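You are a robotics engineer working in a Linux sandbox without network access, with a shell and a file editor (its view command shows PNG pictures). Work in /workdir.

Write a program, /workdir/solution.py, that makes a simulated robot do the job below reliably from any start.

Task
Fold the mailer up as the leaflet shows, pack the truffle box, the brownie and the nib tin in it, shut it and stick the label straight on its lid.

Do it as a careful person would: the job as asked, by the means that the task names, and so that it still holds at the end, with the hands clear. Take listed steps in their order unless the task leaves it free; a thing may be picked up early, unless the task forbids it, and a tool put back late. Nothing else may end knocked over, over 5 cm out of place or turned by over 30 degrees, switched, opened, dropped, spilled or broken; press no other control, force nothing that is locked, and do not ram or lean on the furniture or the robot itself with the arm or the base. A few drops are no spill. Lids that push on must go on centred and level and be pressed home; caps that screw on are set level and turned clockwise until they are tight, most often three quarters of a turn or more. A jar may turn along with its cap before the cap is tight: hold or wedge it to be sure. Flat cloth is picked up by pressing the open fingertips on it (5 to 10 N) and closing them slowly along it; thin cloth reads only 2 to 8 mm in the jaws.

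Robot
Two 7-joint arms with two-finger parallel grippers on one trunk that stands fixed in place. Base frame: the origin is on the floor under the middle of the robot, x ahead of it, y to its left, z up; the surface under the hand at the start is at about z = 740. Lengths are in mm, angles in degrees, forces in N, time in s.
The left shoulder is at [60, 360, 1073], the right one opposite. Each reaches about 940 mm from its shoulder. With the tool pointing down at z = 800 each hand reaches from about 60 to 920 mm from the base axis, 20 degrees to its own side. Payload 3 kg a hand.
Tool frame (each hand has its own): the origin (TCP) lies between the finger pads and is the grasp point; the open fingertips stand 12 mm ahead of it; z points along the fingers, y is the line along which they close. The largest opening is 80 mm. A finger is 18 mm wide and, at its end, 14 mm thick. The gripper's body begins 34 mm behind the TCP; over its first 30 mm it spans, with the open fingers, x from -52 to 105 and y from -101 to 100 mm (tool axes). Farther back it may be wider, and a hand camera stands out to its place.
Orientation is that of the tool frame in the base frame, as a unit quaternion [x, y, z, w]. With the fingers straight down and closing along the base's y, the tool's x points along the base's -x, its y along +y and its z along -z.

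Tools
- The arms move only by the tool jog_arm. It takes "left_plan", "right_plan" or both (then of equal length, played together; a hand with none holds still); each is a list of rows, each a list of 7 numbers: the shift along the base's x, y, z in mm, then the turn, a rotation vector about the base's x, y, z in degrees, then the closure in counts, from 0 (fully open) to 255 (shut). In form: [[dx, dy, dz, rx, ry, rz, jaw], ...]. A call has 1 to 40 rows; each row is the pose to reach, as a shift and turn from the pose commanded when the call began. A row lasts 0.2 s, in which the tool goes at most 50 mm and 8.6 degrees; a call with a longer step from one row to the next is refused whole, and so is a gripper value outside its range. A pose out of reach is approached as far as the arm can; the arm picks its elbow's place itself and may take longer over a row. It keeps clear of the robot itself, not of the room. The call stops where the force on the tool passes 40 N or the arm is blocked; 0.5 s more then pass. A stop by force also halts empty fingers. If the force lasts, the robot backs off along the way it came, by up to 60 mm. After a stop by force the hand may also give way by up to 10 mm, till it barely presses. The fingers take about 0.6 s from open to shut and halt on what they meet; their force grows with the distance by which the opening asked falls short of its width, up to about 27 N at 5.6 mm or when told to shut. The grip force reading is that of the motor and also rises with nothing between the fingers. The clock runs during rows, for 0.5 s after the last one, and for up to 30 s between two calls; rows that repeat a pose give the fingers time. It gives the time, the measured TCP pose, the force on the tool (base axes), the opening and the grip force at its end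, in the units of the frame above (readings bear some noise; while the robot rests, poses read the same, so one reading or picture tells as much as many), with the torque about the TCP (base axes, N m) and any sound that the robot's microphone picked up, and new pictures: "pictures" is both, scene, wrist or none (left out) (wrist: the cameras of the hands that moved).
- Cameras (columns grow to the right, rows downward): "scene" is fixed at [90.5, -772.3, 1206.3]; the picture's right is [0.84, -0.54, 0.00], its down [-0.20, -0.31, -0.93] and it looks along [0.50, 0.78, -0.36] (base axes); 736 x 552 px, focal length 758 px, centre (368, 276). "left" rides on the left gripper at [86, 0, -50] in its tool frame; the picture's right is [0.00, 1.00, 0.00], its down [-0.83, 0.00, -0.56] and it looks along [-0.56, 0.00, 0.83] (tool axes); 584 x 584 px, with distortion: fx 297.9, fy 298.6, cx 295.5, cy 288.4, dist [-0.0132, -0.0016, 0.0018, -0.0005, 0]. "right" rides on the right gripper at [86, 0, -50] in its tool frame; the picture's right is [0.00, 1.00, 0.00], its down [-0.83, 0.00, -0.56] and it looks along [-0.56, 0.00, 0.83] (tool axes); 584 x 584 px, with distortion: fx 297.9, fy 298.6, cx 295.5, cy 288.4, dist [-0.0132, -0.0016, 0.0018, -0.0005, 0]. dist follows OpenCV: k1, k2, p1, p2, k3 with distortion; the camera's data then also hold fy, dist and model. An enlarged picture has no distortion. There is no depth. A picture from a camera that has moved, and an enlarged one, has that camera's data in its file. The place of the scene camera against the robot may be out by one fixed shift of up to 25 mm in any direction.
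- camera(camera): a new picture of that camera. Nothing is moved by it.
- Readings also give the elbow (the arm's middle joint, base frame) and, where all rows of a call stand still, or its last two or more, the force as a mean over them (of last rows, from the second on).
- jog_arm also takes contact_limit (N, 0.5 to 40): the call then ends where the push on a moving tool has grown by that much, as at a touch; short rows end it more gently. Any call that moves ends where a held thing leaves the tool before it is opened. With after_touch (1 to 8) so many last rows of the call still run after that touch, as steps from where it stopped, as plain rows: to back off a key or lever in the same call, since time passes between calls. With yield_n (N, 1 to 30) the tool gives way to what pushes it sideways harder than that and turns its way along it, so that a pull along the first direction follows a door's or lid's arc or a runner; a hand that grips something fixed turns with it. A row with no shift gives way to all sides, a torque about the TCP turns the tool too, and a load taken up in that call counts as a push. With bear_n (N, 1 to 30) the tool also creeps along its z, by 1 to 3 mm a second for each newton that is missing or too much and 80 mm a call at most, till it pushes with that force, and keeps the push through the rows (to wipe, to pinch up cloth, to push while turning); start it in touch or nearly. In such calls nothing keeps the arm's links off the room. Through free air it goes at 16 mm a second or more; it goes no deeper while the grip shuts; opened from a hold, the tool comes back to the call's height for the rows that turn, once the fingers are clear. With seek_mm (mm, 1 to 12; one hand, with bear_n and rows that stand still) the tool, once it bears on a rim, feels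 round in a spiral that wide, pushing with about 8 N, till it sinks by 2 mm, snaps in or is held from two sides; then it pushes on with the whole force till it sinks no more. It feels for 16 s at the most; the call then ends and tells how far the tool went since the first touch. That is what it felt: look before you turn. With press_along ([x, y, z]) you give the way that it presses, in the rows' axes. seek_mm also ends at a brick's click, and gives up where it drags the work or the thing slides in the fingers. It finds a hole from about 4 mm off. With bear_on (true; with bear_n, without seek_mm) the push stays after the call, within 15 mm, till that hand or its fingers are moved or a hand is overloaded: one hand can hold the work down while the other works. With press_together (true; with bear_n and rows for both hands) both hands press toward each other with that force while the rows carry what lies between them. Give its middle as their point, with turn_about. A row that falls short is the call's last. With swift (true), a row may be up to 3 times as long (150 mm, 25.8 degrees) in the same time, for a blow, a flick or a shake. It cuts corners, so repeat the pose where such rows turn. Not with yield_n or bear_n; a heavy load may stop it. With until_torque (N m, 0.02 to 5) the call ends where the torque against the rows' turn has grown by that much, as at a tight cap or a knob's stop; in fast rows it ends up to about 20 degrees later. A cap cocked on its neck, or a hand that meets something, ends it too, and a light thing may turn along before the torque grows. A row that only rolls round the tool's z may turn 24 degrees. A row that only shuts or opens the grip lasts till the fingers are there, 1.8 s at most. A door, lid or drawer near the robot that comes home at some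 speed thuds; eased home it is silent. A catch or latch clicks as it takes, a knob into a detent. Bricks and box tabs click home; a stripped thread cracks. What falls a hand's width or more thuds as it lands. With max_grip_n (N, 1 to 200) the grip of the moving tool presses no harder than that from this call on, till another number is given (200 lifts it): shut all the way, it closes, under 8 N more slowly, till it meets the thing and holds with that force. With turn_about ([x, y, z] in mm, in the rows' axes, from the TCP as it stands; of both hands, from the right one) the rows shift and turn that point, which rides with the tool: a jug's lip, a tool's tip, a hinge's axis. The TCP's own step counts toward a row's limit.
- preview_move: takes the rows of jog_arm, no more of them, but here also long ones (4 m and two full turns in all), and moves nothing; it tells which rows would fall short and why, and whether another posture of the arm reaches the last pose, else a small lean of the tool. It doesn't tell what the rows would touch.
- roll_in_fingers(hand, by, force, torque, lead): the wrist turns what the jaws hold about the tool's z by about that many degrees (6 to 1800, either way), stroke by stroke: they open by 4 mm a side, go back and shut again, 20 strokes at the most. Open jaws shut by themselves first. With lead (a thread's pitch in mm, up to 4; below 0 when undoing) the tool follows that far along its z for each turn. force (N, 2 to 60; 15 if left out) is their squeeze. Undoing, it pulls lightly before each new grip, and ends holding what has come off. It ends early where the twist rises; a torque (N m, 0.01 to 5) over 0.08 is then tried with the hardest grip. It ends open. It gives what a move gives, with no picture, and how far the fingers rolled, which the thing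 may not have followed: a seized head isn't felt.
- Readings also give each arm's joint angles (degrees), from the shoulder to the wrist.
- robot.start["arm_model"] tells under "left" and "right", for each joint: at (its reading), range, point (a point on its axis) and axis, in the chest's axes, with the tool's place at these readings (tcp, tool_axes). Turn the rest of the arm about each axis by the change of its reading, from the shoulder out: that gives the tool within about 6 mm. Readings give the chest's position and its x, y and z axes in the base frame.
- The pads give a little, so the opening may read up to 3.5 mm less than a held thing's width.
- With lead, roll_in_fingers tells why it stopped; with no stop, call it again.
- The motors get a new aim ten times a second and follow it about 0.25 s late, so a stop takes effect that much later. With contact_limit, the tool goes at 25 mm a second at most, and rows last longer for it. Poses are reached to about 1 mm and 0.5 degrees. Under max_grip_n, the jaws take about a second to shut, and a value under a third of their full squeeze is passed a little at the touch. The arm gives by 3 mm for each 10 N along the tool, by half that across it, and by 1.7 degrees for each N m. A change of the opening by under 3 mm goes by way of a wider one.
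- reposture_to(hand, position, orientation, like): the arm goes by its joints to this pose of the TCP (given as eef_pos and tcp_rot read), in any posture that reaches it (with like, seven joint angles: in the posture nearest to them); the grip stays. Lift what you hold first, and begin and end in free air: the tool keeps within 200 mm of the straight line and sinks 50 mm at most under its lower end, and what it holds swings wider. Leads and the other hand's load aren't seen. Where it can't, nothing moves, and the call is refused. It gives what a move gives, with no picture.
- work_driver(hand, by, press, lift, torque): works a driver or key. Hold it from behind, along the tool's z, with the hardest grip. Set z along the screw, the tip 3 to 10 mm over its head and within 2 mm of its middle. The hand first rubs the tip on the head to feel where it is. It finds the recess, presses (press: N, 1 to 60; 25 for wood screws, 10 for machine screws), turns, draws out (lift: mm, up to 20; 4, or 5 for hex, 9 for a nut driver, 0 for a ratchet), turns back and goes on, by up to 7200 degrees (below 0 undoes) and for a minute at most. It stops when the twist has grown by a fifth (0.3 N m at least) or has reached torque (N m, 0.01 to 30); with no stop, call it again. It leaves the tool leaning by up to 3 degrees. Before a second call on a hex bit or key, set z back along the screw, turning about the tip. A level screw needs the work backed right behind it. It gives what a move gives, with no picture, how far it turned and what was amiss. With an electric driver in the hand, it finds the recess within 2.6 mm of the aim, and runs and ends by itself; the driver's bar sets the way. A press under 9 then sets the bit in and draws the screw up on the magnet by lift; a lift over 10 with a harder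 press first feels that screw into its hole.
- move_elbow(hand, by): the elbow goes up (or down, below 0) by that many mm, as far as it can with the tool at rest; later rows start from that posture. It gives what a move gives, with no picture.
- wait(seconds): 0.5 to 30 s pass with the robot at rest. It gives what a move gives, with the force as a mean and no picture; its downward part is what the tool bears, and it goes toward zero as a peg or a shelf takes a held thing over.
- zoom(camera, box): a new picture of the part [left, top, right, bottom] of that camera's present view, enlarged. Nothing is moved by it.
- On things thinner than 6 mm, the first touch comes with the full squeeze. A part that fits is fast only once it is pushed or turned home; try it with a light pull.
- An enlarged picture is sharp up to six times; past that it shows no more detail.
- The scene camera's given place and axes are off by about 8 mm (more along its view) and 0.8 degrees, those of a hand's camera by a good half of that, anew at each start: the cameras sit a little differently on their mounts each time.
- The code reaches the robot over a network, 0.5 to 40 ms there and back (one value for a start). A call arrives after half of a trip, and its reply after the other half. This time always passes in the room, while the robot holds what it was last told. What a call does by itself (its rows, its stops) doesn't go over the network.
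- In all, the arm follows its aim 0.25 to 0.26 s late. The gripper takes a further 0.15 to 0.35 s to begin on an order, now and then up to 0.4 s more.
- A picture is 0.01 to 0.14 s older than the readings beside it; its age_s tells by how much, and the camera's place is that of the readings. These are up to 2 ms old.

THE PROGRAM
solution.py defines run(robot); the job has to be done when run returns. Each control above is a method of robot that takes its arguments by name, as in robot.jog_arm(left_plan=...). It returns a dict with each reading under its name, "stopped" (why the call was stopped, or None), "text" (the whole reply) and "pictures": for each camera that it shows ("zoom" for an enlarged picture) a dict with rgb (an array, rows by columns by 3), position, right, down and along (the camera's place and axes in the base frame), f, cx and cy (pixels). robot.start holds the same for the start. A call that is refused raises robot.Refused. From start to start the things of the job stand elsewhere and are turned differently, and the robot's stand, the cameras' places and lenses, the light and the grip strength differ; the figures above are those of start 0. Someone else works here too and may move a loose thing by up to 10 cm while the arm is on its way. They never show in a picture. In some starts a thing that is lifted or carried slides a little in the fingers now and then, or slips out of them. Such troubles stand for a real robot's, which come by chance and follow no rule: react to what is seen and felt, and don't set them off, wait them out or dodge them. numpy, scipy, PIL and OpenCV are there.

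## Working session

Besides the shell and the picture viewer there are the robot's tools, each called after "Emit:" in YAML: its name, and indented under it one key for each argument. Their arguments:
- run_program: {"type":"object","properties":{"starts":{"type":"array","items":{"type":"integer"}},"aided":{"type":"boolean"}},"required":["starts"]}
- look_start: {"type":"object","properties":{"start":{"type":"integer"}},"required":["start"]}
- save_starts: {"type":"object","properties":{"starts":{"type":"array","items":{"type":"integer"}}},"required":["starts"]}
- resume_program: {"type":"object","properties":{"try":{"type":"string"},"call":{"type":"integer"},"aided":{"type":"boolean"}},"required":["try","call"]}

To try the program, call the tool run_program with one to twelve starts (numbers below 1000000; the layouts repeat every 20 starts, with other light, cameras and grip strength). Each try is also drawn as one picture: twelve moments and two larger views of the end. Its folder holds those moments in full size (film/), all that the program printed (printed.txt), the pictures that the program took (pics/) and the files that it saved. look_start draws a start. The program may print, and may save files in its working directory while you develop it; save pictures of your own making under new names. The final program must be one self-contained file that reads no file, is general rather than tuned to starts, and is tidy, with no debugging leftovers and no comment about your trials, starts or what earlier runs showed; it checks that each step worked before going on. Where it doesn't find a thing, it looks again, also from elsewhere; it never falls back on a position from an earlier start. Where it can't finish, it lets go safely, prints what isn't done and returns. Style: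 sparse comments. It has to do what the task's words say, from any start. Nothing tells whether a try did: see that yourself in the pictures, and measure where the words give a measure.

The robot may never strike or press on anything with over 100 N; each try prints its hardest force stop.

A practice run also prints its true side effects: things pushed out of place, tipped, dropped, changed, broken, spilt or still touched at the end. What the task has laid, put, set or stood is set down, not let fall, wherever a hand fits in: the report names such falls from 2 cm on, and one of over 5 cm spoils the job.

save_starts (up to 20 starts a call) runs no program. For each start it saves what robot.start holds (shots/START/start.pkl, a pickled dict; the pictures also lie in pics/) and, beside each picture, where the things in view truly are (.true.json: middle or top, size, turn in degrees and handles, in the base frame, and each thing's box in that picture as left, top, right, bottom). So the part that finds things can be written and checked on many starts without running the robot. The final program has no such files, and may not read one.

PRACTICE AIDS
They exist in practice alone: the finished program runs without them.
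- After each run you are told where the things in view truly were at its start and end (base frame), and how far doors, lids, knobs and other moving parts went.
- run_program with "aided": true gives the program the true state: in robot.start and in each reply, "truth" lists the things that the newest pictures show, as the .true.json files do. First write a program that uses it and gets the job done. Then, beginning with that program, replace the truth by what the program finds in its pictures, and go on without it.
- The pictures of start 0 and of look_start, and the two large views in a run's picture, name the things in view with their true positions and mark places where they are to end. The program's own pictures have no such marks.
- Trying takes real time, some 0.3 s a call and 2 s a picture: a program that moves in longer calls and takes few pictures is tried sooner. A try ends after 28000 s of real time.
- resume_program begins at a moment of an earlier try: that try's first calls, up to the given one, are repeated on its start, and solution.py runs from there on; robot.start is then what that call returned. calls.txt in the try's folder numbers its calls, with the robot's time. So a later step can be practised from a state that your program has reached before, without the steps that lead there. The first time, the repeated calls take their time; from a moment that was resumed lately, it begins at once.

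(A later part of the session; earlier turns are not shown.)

```bash
cd /workdir/dev; cat lib0.py
```

```text
import numpy as np, json, pickle, time
from scipy.spatial.transform import Rotation as Rot
np.set_printoptions(precision=1, suppress=True, linewidth=200)
DOWN = np.diag([-1., 1., -1.])
def rx(a): return Rot.from_euler('x', a, degrees=True).as_matrix()
def ry(a): return Rot.from_euler('y', a, degrees=True).as_matrix()
def rz(a): return Rot.from_euler('z', a, degrees=True).as_matrix()
def rotvec(M): return np.degrees(Rot.from_matrix(M).as_rotvec())
def rotmat(v): return Rot.from_rotvec(np.radians(v)).as_matrix()
def V(*a): return np.array(a, float)
def jaw_of(w): return float(np.clip(255 * (1 - w / 80.), 0, 255))

SIDE = {'left': 1, 'right': -1}
OTHER = {'left': 'right', 'right': 'left'}
def split(R, h):
    """lean (rotation vector) and roll of a tool, the roll within that wrist's range"""
    axis = np.cross(V(0, 0, -1), R[:, 2]); n = np.linalg.norm(axis)
    lean = axis / max(n, 1e-9) * np.degrees(np.arctan2(n, -R[2, 2]))
    Q = rotmat(lean).T @ R @ DOWN; s = SIDE[h]
    return np.r_[lean, s * ((s * np.degrees(np.arctan2(Q[1, 0], Q[0, 0])) + 245) % 360 - 245)]
def join(o): return rotmat(o[:3]) @ rz(o[3]) @ DOWN
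class Fail(Exception): pass
class Bot:
    def __init__(s, robot):
        s.robot = robot; s.cmd = {}; s.jaw = {}; s.n = 0
        s.take(robot.start, False)
        for h in ('left', 'right'):
            s.cmd[h] = s.pose(h)
            w = s.r[h + '_grip_width']
            s.jaw[h] = 255 if w < 6 else 0 if w > 78 else jaw_of(w)
    def take(s, r, count=True):
        s.n += count
        if 'left_eef_pos' in r: s.r = r
        if r.get('truth'): s.truth = {t['name']: t for t in r['truth']}
        return r
    def pose(s, h): return V(*s.r[h + '_eef_pos']), Rot.from_quat(s.r[h + '_tcp_rot']).as_matrix()
    def force(s, h): return V(*s.r[h + '_contact_force'])
    def sync(s, h): s.cmd[h] = s.pose(h)
    def call(s, name, **k):
        r = s.take(getattr(s.robot, name)(**k))
        if r.get('stopped'): print(f'  !![{s.n}]', r['stopped'][:95])
        if 'blocked' in (r.get('stopped') or ''): print(s.r['left_joint angles'], s.r['right_joint angles']); raise Fail('blocked')
        for l in r['text'].split('\n'):
            if any(w in l for w in ('sound', 'hear', 'click', 'thud', 'microph')): print(f'  ~~[{s.n}]', l[:150])
        return r
    def play(s, paths, **kw):
        """paths: hand -> list of (p, R, jaw), one a row"""
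        n = max(len(p) for p in paths.values())
        paths = {h: p + [p[-1]] * (n - len(p)) for h, p in paths.items()}
        pics = kw.pop('pictures', None)
        for i in range(0, n, 40):
            a = dict(kw)
            if pics and i + 40 >= n: a['pictures'] = pics
            for h, path in paths.items():
                p0, R0 = s.cmd[h]
                a[h + '_plan'] = [[*map(float, p - p0), *map(float, rotvec(R @ R0.T)), int(round(j))] for p, R, j in path[i:i + 40]]
            r = s.call('jog_arm', **a)
            for h, path in paths.items():
                p, R, j = path[min(i + 39, n - 1)]
                s.jaw[h] = j
                short = np.linalg.norm(s.pose(h)[0] - p) > 9 or np.linalg.norm(rotvec(s.pose(h)[1] @ R.T)) > 5
                if short and not r['stopped'] and 'bear_n' not in kw: print(f'  !![{s.n}] short', h, p, s.pose(h)[0] - p, rotvec(s.pose(h)[1] @ R.T), s.force(h), s.r[h + '_joint angles'])
                if np.linalg.norm(s.pose(h)[0] - p) > 25 and not r['stopped'] and 'bear_n' not in kw: raise Fail('short')
                s.cmd[h] = s.pose(h) if r['stopped'] or short or 'bear_n' in kw else (p, R)
            if r['stopped']: break
        return r
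    def line(s, h, way, step=40., turn=7., start=None):
        p0, R0, j0 = start or (*s.cmd[h], s.jaw[h]); out = []
        for w in way:
            p = p0 if w[0] is None else V(*w[0]); R = R0 if len(w) < 2 or w[1] is None else w[1]
            j = j0 if len(w) < 3 or w[2] is None else w[2]
            st = w[3] if len(w) > 3 else step
            o0 = split(R0, h); v = split(R, h) - o0
            n = max(1, int(np.ceil(max(np.linalg.norm(p - p0) / st, np.linalg.norm(v) * 1.15 / turn) - 1e-6)))
            out += [(p0 + (p - p0) * k / n, join(o0 + v * k / n), j) for k in range(1, n + 1)]
            p0, R0, j0 = p, R, j
        return out
    def go(s, h, *way, step=40., turn=7., hold=0, **kw):
        rows = s.line(h, way, step, turn)
        return s.play({h: rows + [rows[-1]] * hold}, **kw)
    def go2(s, ways, step=40., turn=7., hold=0, **kw):
        P = {h: s.line(h, w, step, turn) for h, w in ways.items()}
        return s.play({h: r + [r[-1]] * hold for h, r in P.items()}, **kw)
    def show(s, tag='', hands=('left', 'right')):
        t = f"[{s.n}] {tag} t={s.r['clock']:.1f}"
        for h in hands:
            p, R = s.pose(h)
            t += f" | {h[0]} e={p - s.cmd[h][0]} F={s.force(h)} w={s.r[h + '_grip_width']}"
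        print(t)
    def angles(s):
        ab = lambda n: ''.join(w[0] if w in ('left', 'right', 'front', 'back') else w[:4].title() for w in n.split()[1:])
        print('    ', ' '.join(f"{ab(n)}={t['now']:.0f}" for n, t in sorted(s.truth.items()) if 'now' in t and abs(t['now']) > 1.4), *[(*map(int, t['centre']), int(t['yaw']), t['tilt']) for n, t in s.truth.items() if n == 'mailer'])
    def fix(s, h, p=None, R=None, n=2):
        for _ in range(n):
            q, Q = s.pose(h)
            p = s.cmd[h][0] if p is None else p; R = s.cmd[h][1] if R is None else R
            if np.linalg.norm(q - p) < .6: break
            s.sync(h); s.go(h, (p, R), hold=1)
        s.sync(h)
class Frame:
    def __init__(s, c, yaw): s.c = V(c[0], c[1], 740); s.R = rz(yaw); s.yaw = yaw
    def __call__(s, u, v, z): return s.c + s.R @ V(u, v, z)
    def inv(s, p): return s.R.T @ (p - s.c)
def true_frame(b):
    m = b.truth['mailer']; return Frame(m['centre'], m['yaw'] + 90)
_log = open('log.txt', 'w')
import builtins
def print(*a): builtins.print(*[round(float(x), 2) if isinstance(x, (float, np.floating)) else x for x in a], file=_log, flush=True)
def preview(b, tg):
    a = {}
    for h, (p, R) in tg.items():
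        p0, R0 = b.cmd[h]
        a[h + '_plan'] = [[*map(float, p - p0), *map(float, rotvec(R @ R0.T)), int(b.jaw[h])]]
    return b.call('preview_move', **a)
TIP = 12.3
def corners(R, w=0.):
    return np.array([R @ V(x, y * (w / 2 + 14), TIP) for x in (-8.8, 8.8) for y in (-1, 1)])
def on_table(p, R, w=0., z=0.):
    """TCP over p such that the lowest corner is z above the table"""
    return V(p[0], p[1], 740 + z - corners(R, w)[:, 2].min())
class Hinge:
    def __init__(s, H, e0, n0): s.H, s.e0, s.n0 = H, e0, n0
    def e(s, a): a = np.radians(a); return s.e0 * np.cos(a) + s.n0 * np.sin(a)
    def n(s, a): return s.e(a + 90)
    def at(s, a, r): return s.H + r * s.e(a)
    def push(s, a, r, R, w=0.):
        n = s.n(a); c = corners(R, w) - TIP * R[:, 2]
        return s.at(a, r) - n * (1.5 + (c @ n).max()) - TIP * R[:, 2]
ZZ = V(0, 0, 1)
def snap(b, cam='scene'): b.call('camera', camera=cam)
def locate(b):
    if 'mailer' not in b.truth: snap(b)
    return true_frame(b)
def place(b, h, p, R, tol=.3, n=3):
    """nudge the command until the measured pose is p"""
    for _ in range(n):
        e = p - b.pose(h)[0]
        if abs(e[2]) < tol and np.linalg.norm(e) < 4 * tol: break
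        b.sync(h); b.go(h, (p, R), hold=1)
    b.sync(h)
def bear(b, h, f, d, rows=3, **k): return b.go(h, (None,), hold=rows - 1, bear_n=f, press_along=list(map(float, d)), **k)
def hold(b, h, p, R, w=80., f=20, z=3):
    q = on_table(p, R, w, z)
    b.go(h, (q + 40 * ZZ, R, jaw_of(w)), (q + 4 * ZZ, None, None, 20))
    bear(b, h, 4, -ZZ, 5)
    if f > 12: bear(b, h, 11, -ZZ, 2)
    bear(b, h, f, -ZZ, 4, bear_on=True); b.show('hold', [h])
def holding(b, h): return b.force(h)[2] > 12
def let_go(b, h, up=50):
    b.sync(h); b.go(h, (b.cmd[h][0] + up * ZZ,), step=25, hold=1); b.sync(h)
def side_hold(b, h, M):
    s = 1 if h == 'left' else -1; R = M.R @ rz(-90 * s) @ DOWN
    b.go(h, (M(0, 200 * s, 130), R, jaw_of(66)))
    hold(b, h, M(0, 200 * s, 0), R, 66)
def lift(b, h, hinge, r, R, w, steps, gap=5., a0=0, z=.6):
    """friction lift of a flat panel by its edge; the edge point is hinge.at(0, r)"""
    inward = -hinge.e0; c = corners(R, w)
    low = c[c[:, 2] < c[:, 2].min() + .5]; low = low[low @ inward > (low @ inward).max() - .5].mean(0)
    q = hinge.at(0, r + gap) - low; q[2] = 740 + z - low[2]; j = jaw_of(w)
    b.go(h, (q + 30 * ZZ, R, j), (q + 2.5 * ZZ, None, None, 15))
    place(b, h, q, R)
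    r1 = bear(b, h, min(4, steps[0][1]), inward, 6)
    if r1['stopped'] or (b.pose(h)[0] - q) @ inward > gap + 8: return False
    for f in np.arange(7.5, steps[0][1] + 1, 3.5):
        if bear(b, h, min(f, steps[0][1]), inward, 2)['stopped']: return False
    out = []
    for a, push in steps:
        p = b.cmd[h][0]; d = hinge.at(a, r) - hinge.at(a0, r)
        r1 = b.play({h: [(p + d * k, R, j) for k in (.5, 1, 1)]}, bear_n=push, press_along=list(-hinge.e((a + a0) / 2))); a0 = a
        f = b.force(h); creep = float((p + d - b.pose(h)[0]) @ hinge.e(a)); out.append((a, round(float(f @ hinge.e(a)), 1), round(creep, 1)))
        ok = not r1['stopped'] and (out[-1][1] > push / 2 or creep < 7)
        if not ok: break
    print('lift', ok, out); b.angles()
    return ok
def arc(b, h, hinge, a0, a1, r, R, w=0., da=8, **kw):
    f = lambda x, a: x(a) if callable(x) else x
    A = np.linspace(a0, a1, int(np.ceil(abs(a1 - a0) / da)) + 1)
    return b.go(h, *[(hinge.push(a, f(r, a), f(R, a), w), f(R, a), jaw_of(w)) for a in A], **kw)
```

```bash
cd /workdir/dev; cat steps.py; cat e6.py
```

```text
def lift_front(b, h, M, push=7):
    U, W, Z = M.R.T; w = 39; half = w / 2 + 14; j = jaw_of(w)
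    def pose(o, ua, za, ub, zb, lean=0):
        R = M.R @ rz(-np.degrees((ua - ub) / 2 / half)) @ rx(np.degrees((za - zb) / 2 / half)) @ ry(-lean) @ DOWN
        return o + U * (ua + ub) / 2 + Z * (za + zb) / 2 - R @ V(-8.8, 0, TIP), R, j
    start = (0, 0, -3.5, 0)
    q, R, _ = pose(M(-121.5, 0, .4), *start)
    b.go(h, (q + 30 * ZZ, R, j), (q + 2.5 * ZZ, None, None, 15)); place(b, h, q, R)
    r = bear(b, h, 4, U, 6)
    if r['stopped'] or (b.pose(h)[0] - q) @ U > 13 or bear(b, h, push, U, 2)['stopped']: return False
    both = lambda a, lean: (60 * (1 - np.cos(np.radians(a))) + 7 * np.sin(np.radians(lean)), 60 * np.sin(np.radians(a)) - 7) * 2 + (lean,)
    last = start; out = []
    for rows in ([(0, 3.5, -3, 0), (.4, 7, -3, 0), (.4, 7, .4, 0), (-3, 7, .4, 0)], [(-1.5, 7, 1.6, 7), both(20, 6)], [both(26, 13), both(32, 20)], [both(40, 24), both(48, 28)]):
        o = b.cmd[h][0] - pose(0, *last)[0]; last = rows[-1]
        r = b.play({h: [pose(o, *k) for k in rows + rows[-1:]]}, bear_n=push, press_along=list(U))
        out.append(list(np.round(M.R.T @ b.force(h), 1)[[0, 2]].tolist()) + [b.truth.get('mailer front wall', {}).get('now')])
        ok = not r['stopped'] and -b.force(h) @ U > 1.5
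        if not ok: break
    print('lift', ok, out); b.angles()
    return ok
def P(h, lean, out=False):
    """closing along the box's depth, leaning to the hand's own side, camera inward or outward"""
    s = SIDE[h]; return rx(-lean * s) @ rz((-90 if out else 90) * s) @ DOWN
def tip_at(p, R): return p - TIP * R[:, 2]
def front_wall(b):
    M = locate(b); U, W, Z = M.R.T
    h = 'left' if U[1] < -.15 else 'right'; o = OTHER[h]; s = SIDE[h]
    RH = M.R @ ry(48) @ DOWN
    b.go2({o: [(M(0, -30 * s, 120), RH, 0)], h: [(M(-150, 0, 200) + V(0, 220 * s, 0), M.R @ DOWN, 130)]})
    hold(b, o, M(0, -30 * s, 0), RH, f=22)
    b.go(h, (M(-150, 0, 70) + V(0, 200 * s, 0),), (M(-140, 0, 70),))
    for _ in range(6):
        M = locate(b)
        if not holding(b, o): hold(b, o, M(0, -30 * s, 0), RH, f=22)
        if lift_front(b, h, M, 9): break
        b.go(h, (M(-140, 0, 60),)); b.sync(h)
    else: raise Fail('front')
    M = locate(b); U, W, Z = M.R.T
    R = M.R @ ry(-28) @ DOWN; F = Hinge(M(-56.5, 0, 1.5), -U, Z)
    arc(b, h, F, 55, 72, 46, R, 39); b.angles()
    b.go(h, (M(-135, 0, 30),), step=20); b.angles()
    let_go(b, o, 20); M = locate(b); U, W, Z = M.R.T
    hold(b, o, M(35, 0, 0), RH); F = Hinge(M(-56.5, 0, 1.5), -U, Z)
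    b.go(h, (M(-105, 0, 32),), step=8)
    arc(b, h, F, 55, 140, 46, R, 39); b.show('140', [h]); b.angles()
    b.sync(o); b.go(o, (M(42, 0, 29),), (M(70, -25 * s, 32),), (M(70, -120 * s, 50),), (M(30, -200 * s, 110), M.R @ ry(30) @ DOWN), step=25); b.angles()
    Rf = lambda a: M.R @ ry(np.interp(a, [140, 165], [-28, -16])) @ DOWN
    arc(b, h, F, 145, 170, 46, Rf, 39, da=6, hold=1); b.show('169', [h]); b.angles()
    arc(b, h, F, 160, 70, 46, Rf(170), 39, da=22)
    b.go(h, (M(-130, 0, 100),), (M(-130, 0, 160) + V(0, 200 * s, 0),)); b.angles()
def park(b, *hands):
    b.go2({h: [(V(430, 260 * SIDE[h], 980), DOWN, 0)] for h in hands}, hold=1)
def pinch(b, h, M, v=0, lean=0):
    R = M.R @ P(h, lean, True); s = SIDE[h]
    b.go(h, (M(-56.5, (v + lean) * s, 130), R, jaw_of(40)), (M(-56.5, v * s, 47),), (None, None, 255), hold=3); b.show('pinched', [h])
    if b.r[h + '_grip_width'] < 1: raise Fail('no wall')
def tilted(h, M, v, lean, tilt, up):
    Q = M.R @ ry(-tilt)
    return M(-56.5, 0, up) + Q @ V(0, v * SIDE[h], 47), Q @ P(h, lean, True)
def carry(b, h, M, T, v=0, lean=0):
    b.go(h, tilted(h, M, v, lean, 0, 3), tilted(h, T, v, lean, 0, 3), tilted(h, T, v, lean, 0, 0), step=15, turn=4, hold=1); b.angles()
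def need(b, name, a):
    if hasattr(b.robot, 'q'): return
    if b.truth.get('mailer ' + name, {}).get('now', 999) < a: raise Fail(name)
def where(b, name): return b.truth['mailer ' + name]['centre']
def back_wall(b, x, M):
    y = OTHER[x]; s = SIDE[y]; U, W, Z = M.R.T
    R = M.R @ P(y, 45)
    def raised(a):
        p, Q = tilted(x, M, 0, 0, -a, 337 * np.sin(np.radians(a)))
        return p + 337 * (1 - np.cos(np.radians(a))) * U, Q
    b.go2({x: [raised(a) for a in range(4, 33, 4)], y: [(tip_at(M(190, 200 * s, 130), R), R, 255)]}, turn=6)
    b.go(y, (tip_at(M(190, 170 * s, 16), R),)); snap(b); b.angles(); print('wing', M.inv(V(*where(b, y + ' lid wing'))))
    b.go(y, (tip_at(M(190, 126 * s, 16), R),), step=15)
    b.go(x, *[raised(a) for a in range(28, 7, -4)], tilted(x, M, 0, 0, 5, 3), (None, None, jaw_of(30)), step=25, turn=4, hold=2); b.angles()
    RL = M.R @ ry(-15) @ DOWN
    b.go(x, (M(-62, 0, 120),), (M(-15, -35 * s, 130), RL, 0)); b.angles()
    M = locate(b); U, W, Z = M.R.T
    hold(b, x, M(-15, -35 * s, 0), RL); b.angles()
    M = locate(b); U, W, Z = M.R.T
    def lid(a):
        R = M.R @ P(y, np.interp(a, [15, 70], [45, 58]))
        return Hinge(M(56.5, np.interp(a, [15, 70], [124, 108]) * s, 1.5), U, Z).push(a, 127, R), R, 255
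    b.go(y, *[lid(a) for a in range(20, 71, 10)]); b.show('70'); b.angles(); need(b, 'back wall', 45)
    b.go(y, *[lid(a) for a in range(80, 111, 10)]); b.show('110'); b.angles()
    b.go(y, *[lid(a) for a in range(100, 39, -10)]); b.angles()
    b.sync(x); b.go(x, (M(-15, -35 * s, 110),), (M(-10, -200 * s, 120), M.R @ P(x, 0, True), jaw_of(66)), step=25)
    M = locate(b); U, W, Z = M.R.T
    hold(b, x, M(0, -200 * s, 0), M.R @ P(x, 0, True), 66)
    b.go(y, *[lid(a) for a in range(50, 111, 10)]); b.show('110'); b.angles()
    M = locate(b); U, W, Z = M.R.T
    b.go(y, *[lid(a) for a in range(120, 151, 10)]); b.show('150'); b.angles()
    M = locate(b); U, W, Z = M.R.T
    R = M.R @ ry(22) @ P(x, 15, True); B = Hinge(M(56.5, -70 * s, 1.5), U, Z)
    b.sync(x); b.go(x, (M(0, -200 * s, 60),), (M(50, -170 * s, 110), R, 255), (B.push(120, 55, R) + 25 * ZZ,), (B.push(135, 48, R),), step=25); b.angles()
    b.go(x, *[(B.push(a, 48, R),) for a in (144, 152, 160, 166)], hold=1); b.show('166'); b.angles()
    b.go(x, (B.push(150, 48, R),), (B.push(135, 48, R),), (B.push(120, 55, R) + 25 * ZZ,), (M(50, -170 * s, 110),), (M(0, -200 * s, 80), M.R @ P(x, 0, True), jaw_of(66)), step=25); b.angles()
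    M = locate(b); U, W, Z = M.R.T
    hold(b, x, M(0, -200 * s, 0), M.R @ P(x, 0, True), 66, 12)
    b.go(y, *[lid(a) for a in range(140, 69, -10)]); b.angles()
    b.go(y, (lid(70)[0] + 70 * s * W,), (M(0, 220 * s, 170),)); let_go(b, x, 110); b.angles()
def press(b, h, f=13): bear(b, h, 5, -ZZ, 3); bear(b, h, f, -ZZ, 4, bear_on=True); b.show('press', [h]); b.angles()
def squeeze(b, h, T, R, lead, keep=False):
    """T(d, r): fingertip d ahead of the wall and r out along the flap"""
    def K(d, r, w=36): return tip_at(T(d - w / 2 - 7, r), R), R, jaw_of(w)
    b.go(h, *lead, K(-22, 90), K(-22, 33))
    b.go(h, K(0, 33), K(14, 27), K(24, 13), K(26, 0), K(25, -19), step=8, hold=1); b.show('in', [h]); b.angles()
    b.go(h, (*K(11, -19, 5)[:2], 255, 3), hold=2); b.show('flat', [h]); b.angles()
    def out():
        b.go(h, (*K(25, -19), 4), hold=1)
        b.go(h, K(25, 55), K(10, 90), step=15); b.angles()
    if keep: return out
    out()
def ear(b, h, M, end):
    s = SIDE[h]; R = M.R @ P(h, 65)
    lead = [(tip_at(M(end * 100, 190 * s, 90), R), R, jaw_of(36))] * int(b.cmd[h][0][2] > 800)
    squeeze(b, h, lambda d, r: M(end * (56.5 - d), (94.7 + r) * s, 30), R, lead)
def flap_up(b, h, M):
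    s = SIDE[h]; o = OTHER[h]; R = M.R @ P(h, 45); j = jaw_of(36)
    T = lambda v, z: (tip_at(M(0, v * s, z), R), R, j)
    b.go(h, T(200, 70), T(255, 70), T(255, 22)); b.sync(o)
    b.go(o, tilted(o, M, 62, 15, 4, 58), step=15, hold=1); b.angles(); print('flap', M.inv(V(*where(b, h + ' inner wall'))))
    b.go(h, T(215, 22), step=15)
    b.play({o: b.line(o, [tilted(o, M, 62, 15, 0, 6)], 10), h: b.line(h, [T(205, 22)], 2)}); b.angles()
    press(b, o); M = locate(b)
    at = lambda a, r: T(98 + r * np.cos(np.radians(a)) + 6 * np.sin(np.radians(a)), r * np.sin(np.radians(a)))
    b.go(h, *[at(a, 108) for a in range(24, 91, 11)]); b.show('up', [h]); b.angles(); need(b, h + ' outer wall', 60)
    b.go(h, T(85, 106), T(68, 98), T(58, 84), step=12, hold=1); b.show('over', [h]); b.angles()
    b.go(h, T(68, 100), T(100, 115), T(150, 115), T(215, 130)); b.angles()
def side_wall(b, h, M):
    s = SIDE[h]; U, W, Z = M.R.T; R = M.R @ DOWN; w = 48; u = -6
    T = lambda v, z, j=jaw_of(w): (M(u, (v + 38) * s, z + TIP), R, j)
    b.go(h, T(215, 130), T(205, 80))
    b.go(h, T(170, 80), T(135, 88), T(100, 100), step=12)
    roll = lambda g: (98.5 - 48 * np.sin(np.radians(g)), 66 + 40 * np.cos(np.radians(g)))
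    b.go(h, *[T(*roll(g)) for g in range(15, 91, 15)], step=12); b.show('over', [h]); b.angles()
    b.go(h, T(43, 50), T(43, 23), step=8); b.show('down', [h]); b.angles()
    for o in (34, 22, 12, 0):
        b.go(h, (M(u, (min(104, 98 + o / 2) - o / 2 if o > 12 else 94.7) * s, 23 + TIP), R, jaw_of(o)), hold=2)
    b.show('shut', [h]); b.angles()
    b.go(h, (None, None, jaw_of(24)), hold=3); b.angles()
    b.go(h, (M(u, 95 * s, 85),), (M(u, 95 * s, 85), None, 255), (M(u, 95 * s, 82),), hold=1); b.angles()
    for f in (5, 12, 22): bear(b, h, f, -ZZ, 4); print('home', f, M.inv(b.pose(h)[0])); b.angles()
    b.go(h, (M(u, 95 * s, 120),), (M(-20, 200 * s, 150),), pictures='wrist'); b.angles()
def side(b, h, T):
    o = OTHER[h]; M = locate(b)
    b.go(h, (M(-30, 250 * SIDE[h], 150),))
    pinch(b, o, M, 62, 15); carry(b, o, M, T, 62, 15); press(b, o)
    ear(b, h, locate(b), -1); ear(b, h, locate(b), 1)
    flap_up(b, h, locate(b)); side_wall(b, h, locate(b))
    b.sync(o); b.go(o, (None, None, jaw_of(30)), hold=2); b.go(o, (b.cmd[o][0] + 70 * ZZ,)); b.angles()
def pack(b, name, width, v, grip):
    h = 'left'; t = b.truth[name]; c = V(*t['centre'][:2], 752 + grip + TIP); R = rz((t['yaw']) % 180 - 90) @ DOWN
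    b.go(h, (V(*b.cmd[h][0][:2], 900),), (V(*c[:2], 880), R, jaw_of(width + 24)), (c + 25 * ZZ,), (c, None, None, 12))
    b.go(h, (None, None, 255), hold=4, max_grip_n=14); b.go(h, (V(*c[:2], 880),)); b.call('wait', seconds=1); print(name, b.r['left_mean force'], b.r['left_grip_width'])
    M = locate(b); z = max(22, grip + 4) + TIP
    b.go(h, (M(-20, 200, 140),), (M(-10, v, 125), M.R @ DOWN), (M(0, v, 100),), (M(0, v, z + 10), None, None, 20), (M(0, v, z), None, None, 5), hold=1); b.show('set', [h])
    b.go(h, (None, None, jaw_of(width + 7)), hold=3, max_grip_n=200); b.go(h, (M(0, v, 100),), (M(-15, v, 140),), step=25); print(name, M.inv(V(*b.truth[name]['centre']))); b.angles()
def rim_hold(b, h, M):
    s = SIDE[h]; R = M.R @ P(h, 78); low = lambda v, z: M(0, v * s, z) - R @ V(-8.8, 0, TIP)
    b.go(h, (low(175, 110), R, jaw_of(60)), (low(110, 78),), (low(95.5, 70), None, None, 10))
    bear(b, h, 5, -ZZ, 4); bear(b, h, 14, -ZZ, 4, bear_on=True); b.show('rim', [h])
def rim_leave(b, h, M):
    b.sync(h); b.go(h, (b.cmd[h][0] + M.R @ V(0, 10 * SIDE[h], 12),), (b.cmd[h][0] + M.R @ V(0, 80 * SIDE[h], 40),), step=20)
def wing(b, h, M, keep=False):
    return squeeze(b, h, lambda d, r: M(56.5 - d, (87 + r) * SIDE[h], 110), M.R @ P(h, 78), [], keep)
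def shut(b):
    M = locate(b)
    b.go2({h: [(M(-20, 230 * SIDE[h], 150), M.R @ P(h, 30)), (M(0, 200 * SIDE[h], 130), M.R @ P(h, 78))] for h in SIDE})
    rim_hold(b, 'left', M); wing(b, 'right', locate(b))
    rim_hold(b, 'right', locate(b)); rim_leave(b, 'left', M); out = wing(b, 'left', locate(b), True)
    press(b, 'left', 10); rim_leave(b, 'right', M); M = locate(b); R = M.R @ P('right', 0, True)
    squeeze(b, 'right', lambda d, r: M(56.5 - d, -15, 172 + r), R, [(M(30, -220, 220), M.R @ P('right', 20)), (M(90, -180, 270), R)])
    b.sync('left'); out(); print('=== flaps done', b.n)
    rim_hold(b, 'left', locate(b)); M = locate(b); h = 'right'
    e = lambda a: V(-np.sin(np.radians(a)), 0, np.cos(np.radians(a)))
    def vee(lam, t, lean, r1=36, r2=None, w=None):
        H = V(56.5, -15, 62.5); C = H + 109.5 * e(lam); y = e(90 + lean); n2 = e(lam - 90)
        if r2 is None:
            p1 = C + r1 * e(lam + t) + 1.5 * e(lam + t - 90); w = ((p1 - C) @ n2 - 1.5) / (y @ n2)
        else: p1 = H + r2 * e(lam) + 1.5 * n2 + w * y
        Q = ry(-lean) @ P(h, 0, True); p = p1 - w / 2 * y - TIP * Q[:, 2]
        return M(*p), M.R @ Q, jaw_of(w)
    p = vee(0, 113, 0)[0]
    b.go(h, (p + 50 * ZZ, None, jaw_of(52)), (p + 15 * ZZ,), (p, None, None, 5), vee(0, 113, 0)); b.show('vee', [h]); b.angles()
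    path = lambda l: vee(l, 113, np.interp(l, [20, 66], [0, 18]), np.interp(l, [30, 70], [36, 30]))
    for L in ((5, 10, 15, 20, 25, 30), (35, 40, 45, 50, 55, 58), (61, 64, 67, 70, 73)):
        b.go(h, *[path(l) for l in L], hold=1, pictures='scene'); b.show(f'lid {L[-1]}', [h]); b.angles()
    b.go(h, *[vee(l, 0, 18, r2=62, w=74) for l in (73, 73, 73, 77, 81, 85, 88, 90)], hold=1); b.show('down', [h]); b.angles()
    b.go(h, (b.cmd[h][0] + 50 * ZZ,), step=8, pictures='scene'); b.angles()
    b.go(h, (M(-40, -15, 125), R, 255), (M(-40, -15, 82), None, None, 10))
    for f in (5, 12): bear(b, h, f, -ZZ, 4); print('lid', f, M.inv(b.pose(h)[0])); b.angles()
    b.go(h, (M(-40, -15, 150),), step=10); rim_leave(b, 'left', M); b.angles(); b.call('wait', seconds=5); snap(b); b.angles()
def label_test(b):
    h = 'right'; t = b.truth['label']; L = Frame(t['centre'], t['yaw'] + 90); print(t)
    b.go(h, (L(20, 0, 190), L.R @ DOWN), pictures='wrist'); b.call('zoom', camera=h, box=[170, 120, 420, 370])
    R = L.R @ ry(-15) @ DOWN
    b.go(h, (L(-70, 0, 125), R), pictures='wrist'); b.call('zoom', camera='scene', box=[500, 300, 736, 480])
    R = L.R @ P(h, 70)
    b.go(h, (L(-70, -120, 140),), (L(-30, -90, 70), R), pictures='wrist')
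    R = L.R @ rx(58) @ DOWN
    b.go(h, (L(-60, -120, 150), L.R @ rx(30) @ DOWN), (L(-31, -70, 90), R, jaw_of(24)), (L(-31, -45, 78),), pictures='wrist')
    b.go(h, (L(-31, -20, 77),), step=5, pictures='both'); b.show('at')
    b.go(h, (None, None, 255), hold=4, pictures='both'); b.show('shut'); print(b.truth['label'])
    b.go(h, (L(-70, -20, 82),), step=5, pictures='both'); b.show('pull'); print(b.truth['label'])
    b.go(h, (L(-110, -20, 100),), step=8, pictures='both'); b.show('pull'); print(b.truth['label'])
    b.go(h, (L(-130, -20, 150),), pictures='both'); b.call('wait', seconds=2); snap(b); print(b.truth['label'])
    b.go(h, (None, None, 0), hold=5, pictures='both'); print(b.truth['label'])
def run(robot):
    b = Bot(robot)
    try:
        if locate(b).c[0] < 480: return label_test(b)
        front_wall(b); park(b, 'left', 'right')
        print('=== front done', b.n)
        M = locate(b); T = Frame((490, -20), 0)
        pinch(b, 'left', M); carry(b, 'left', M, T)
        back_wall(b, 'left', locate(b))
        print('=== walls done', b.n); need(b, 'back wall', 70)
        side(b, 'left', Frame((480, -40), 0)); print('=== left done', b.n)
        side(b, 'right', Frame((480, 20), 0)); print('=== right done', b.n)
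        park(b, 'right')
        pack(b, 'brownie', 34, 3, 7); pack(b, 'truffle box', 40, 49, 19); pack(b, 'nib tin', 45, -45, 10); print('=== packed', b.n)
        shut(b)
    except Fail as e: print('FAIL', e)
```

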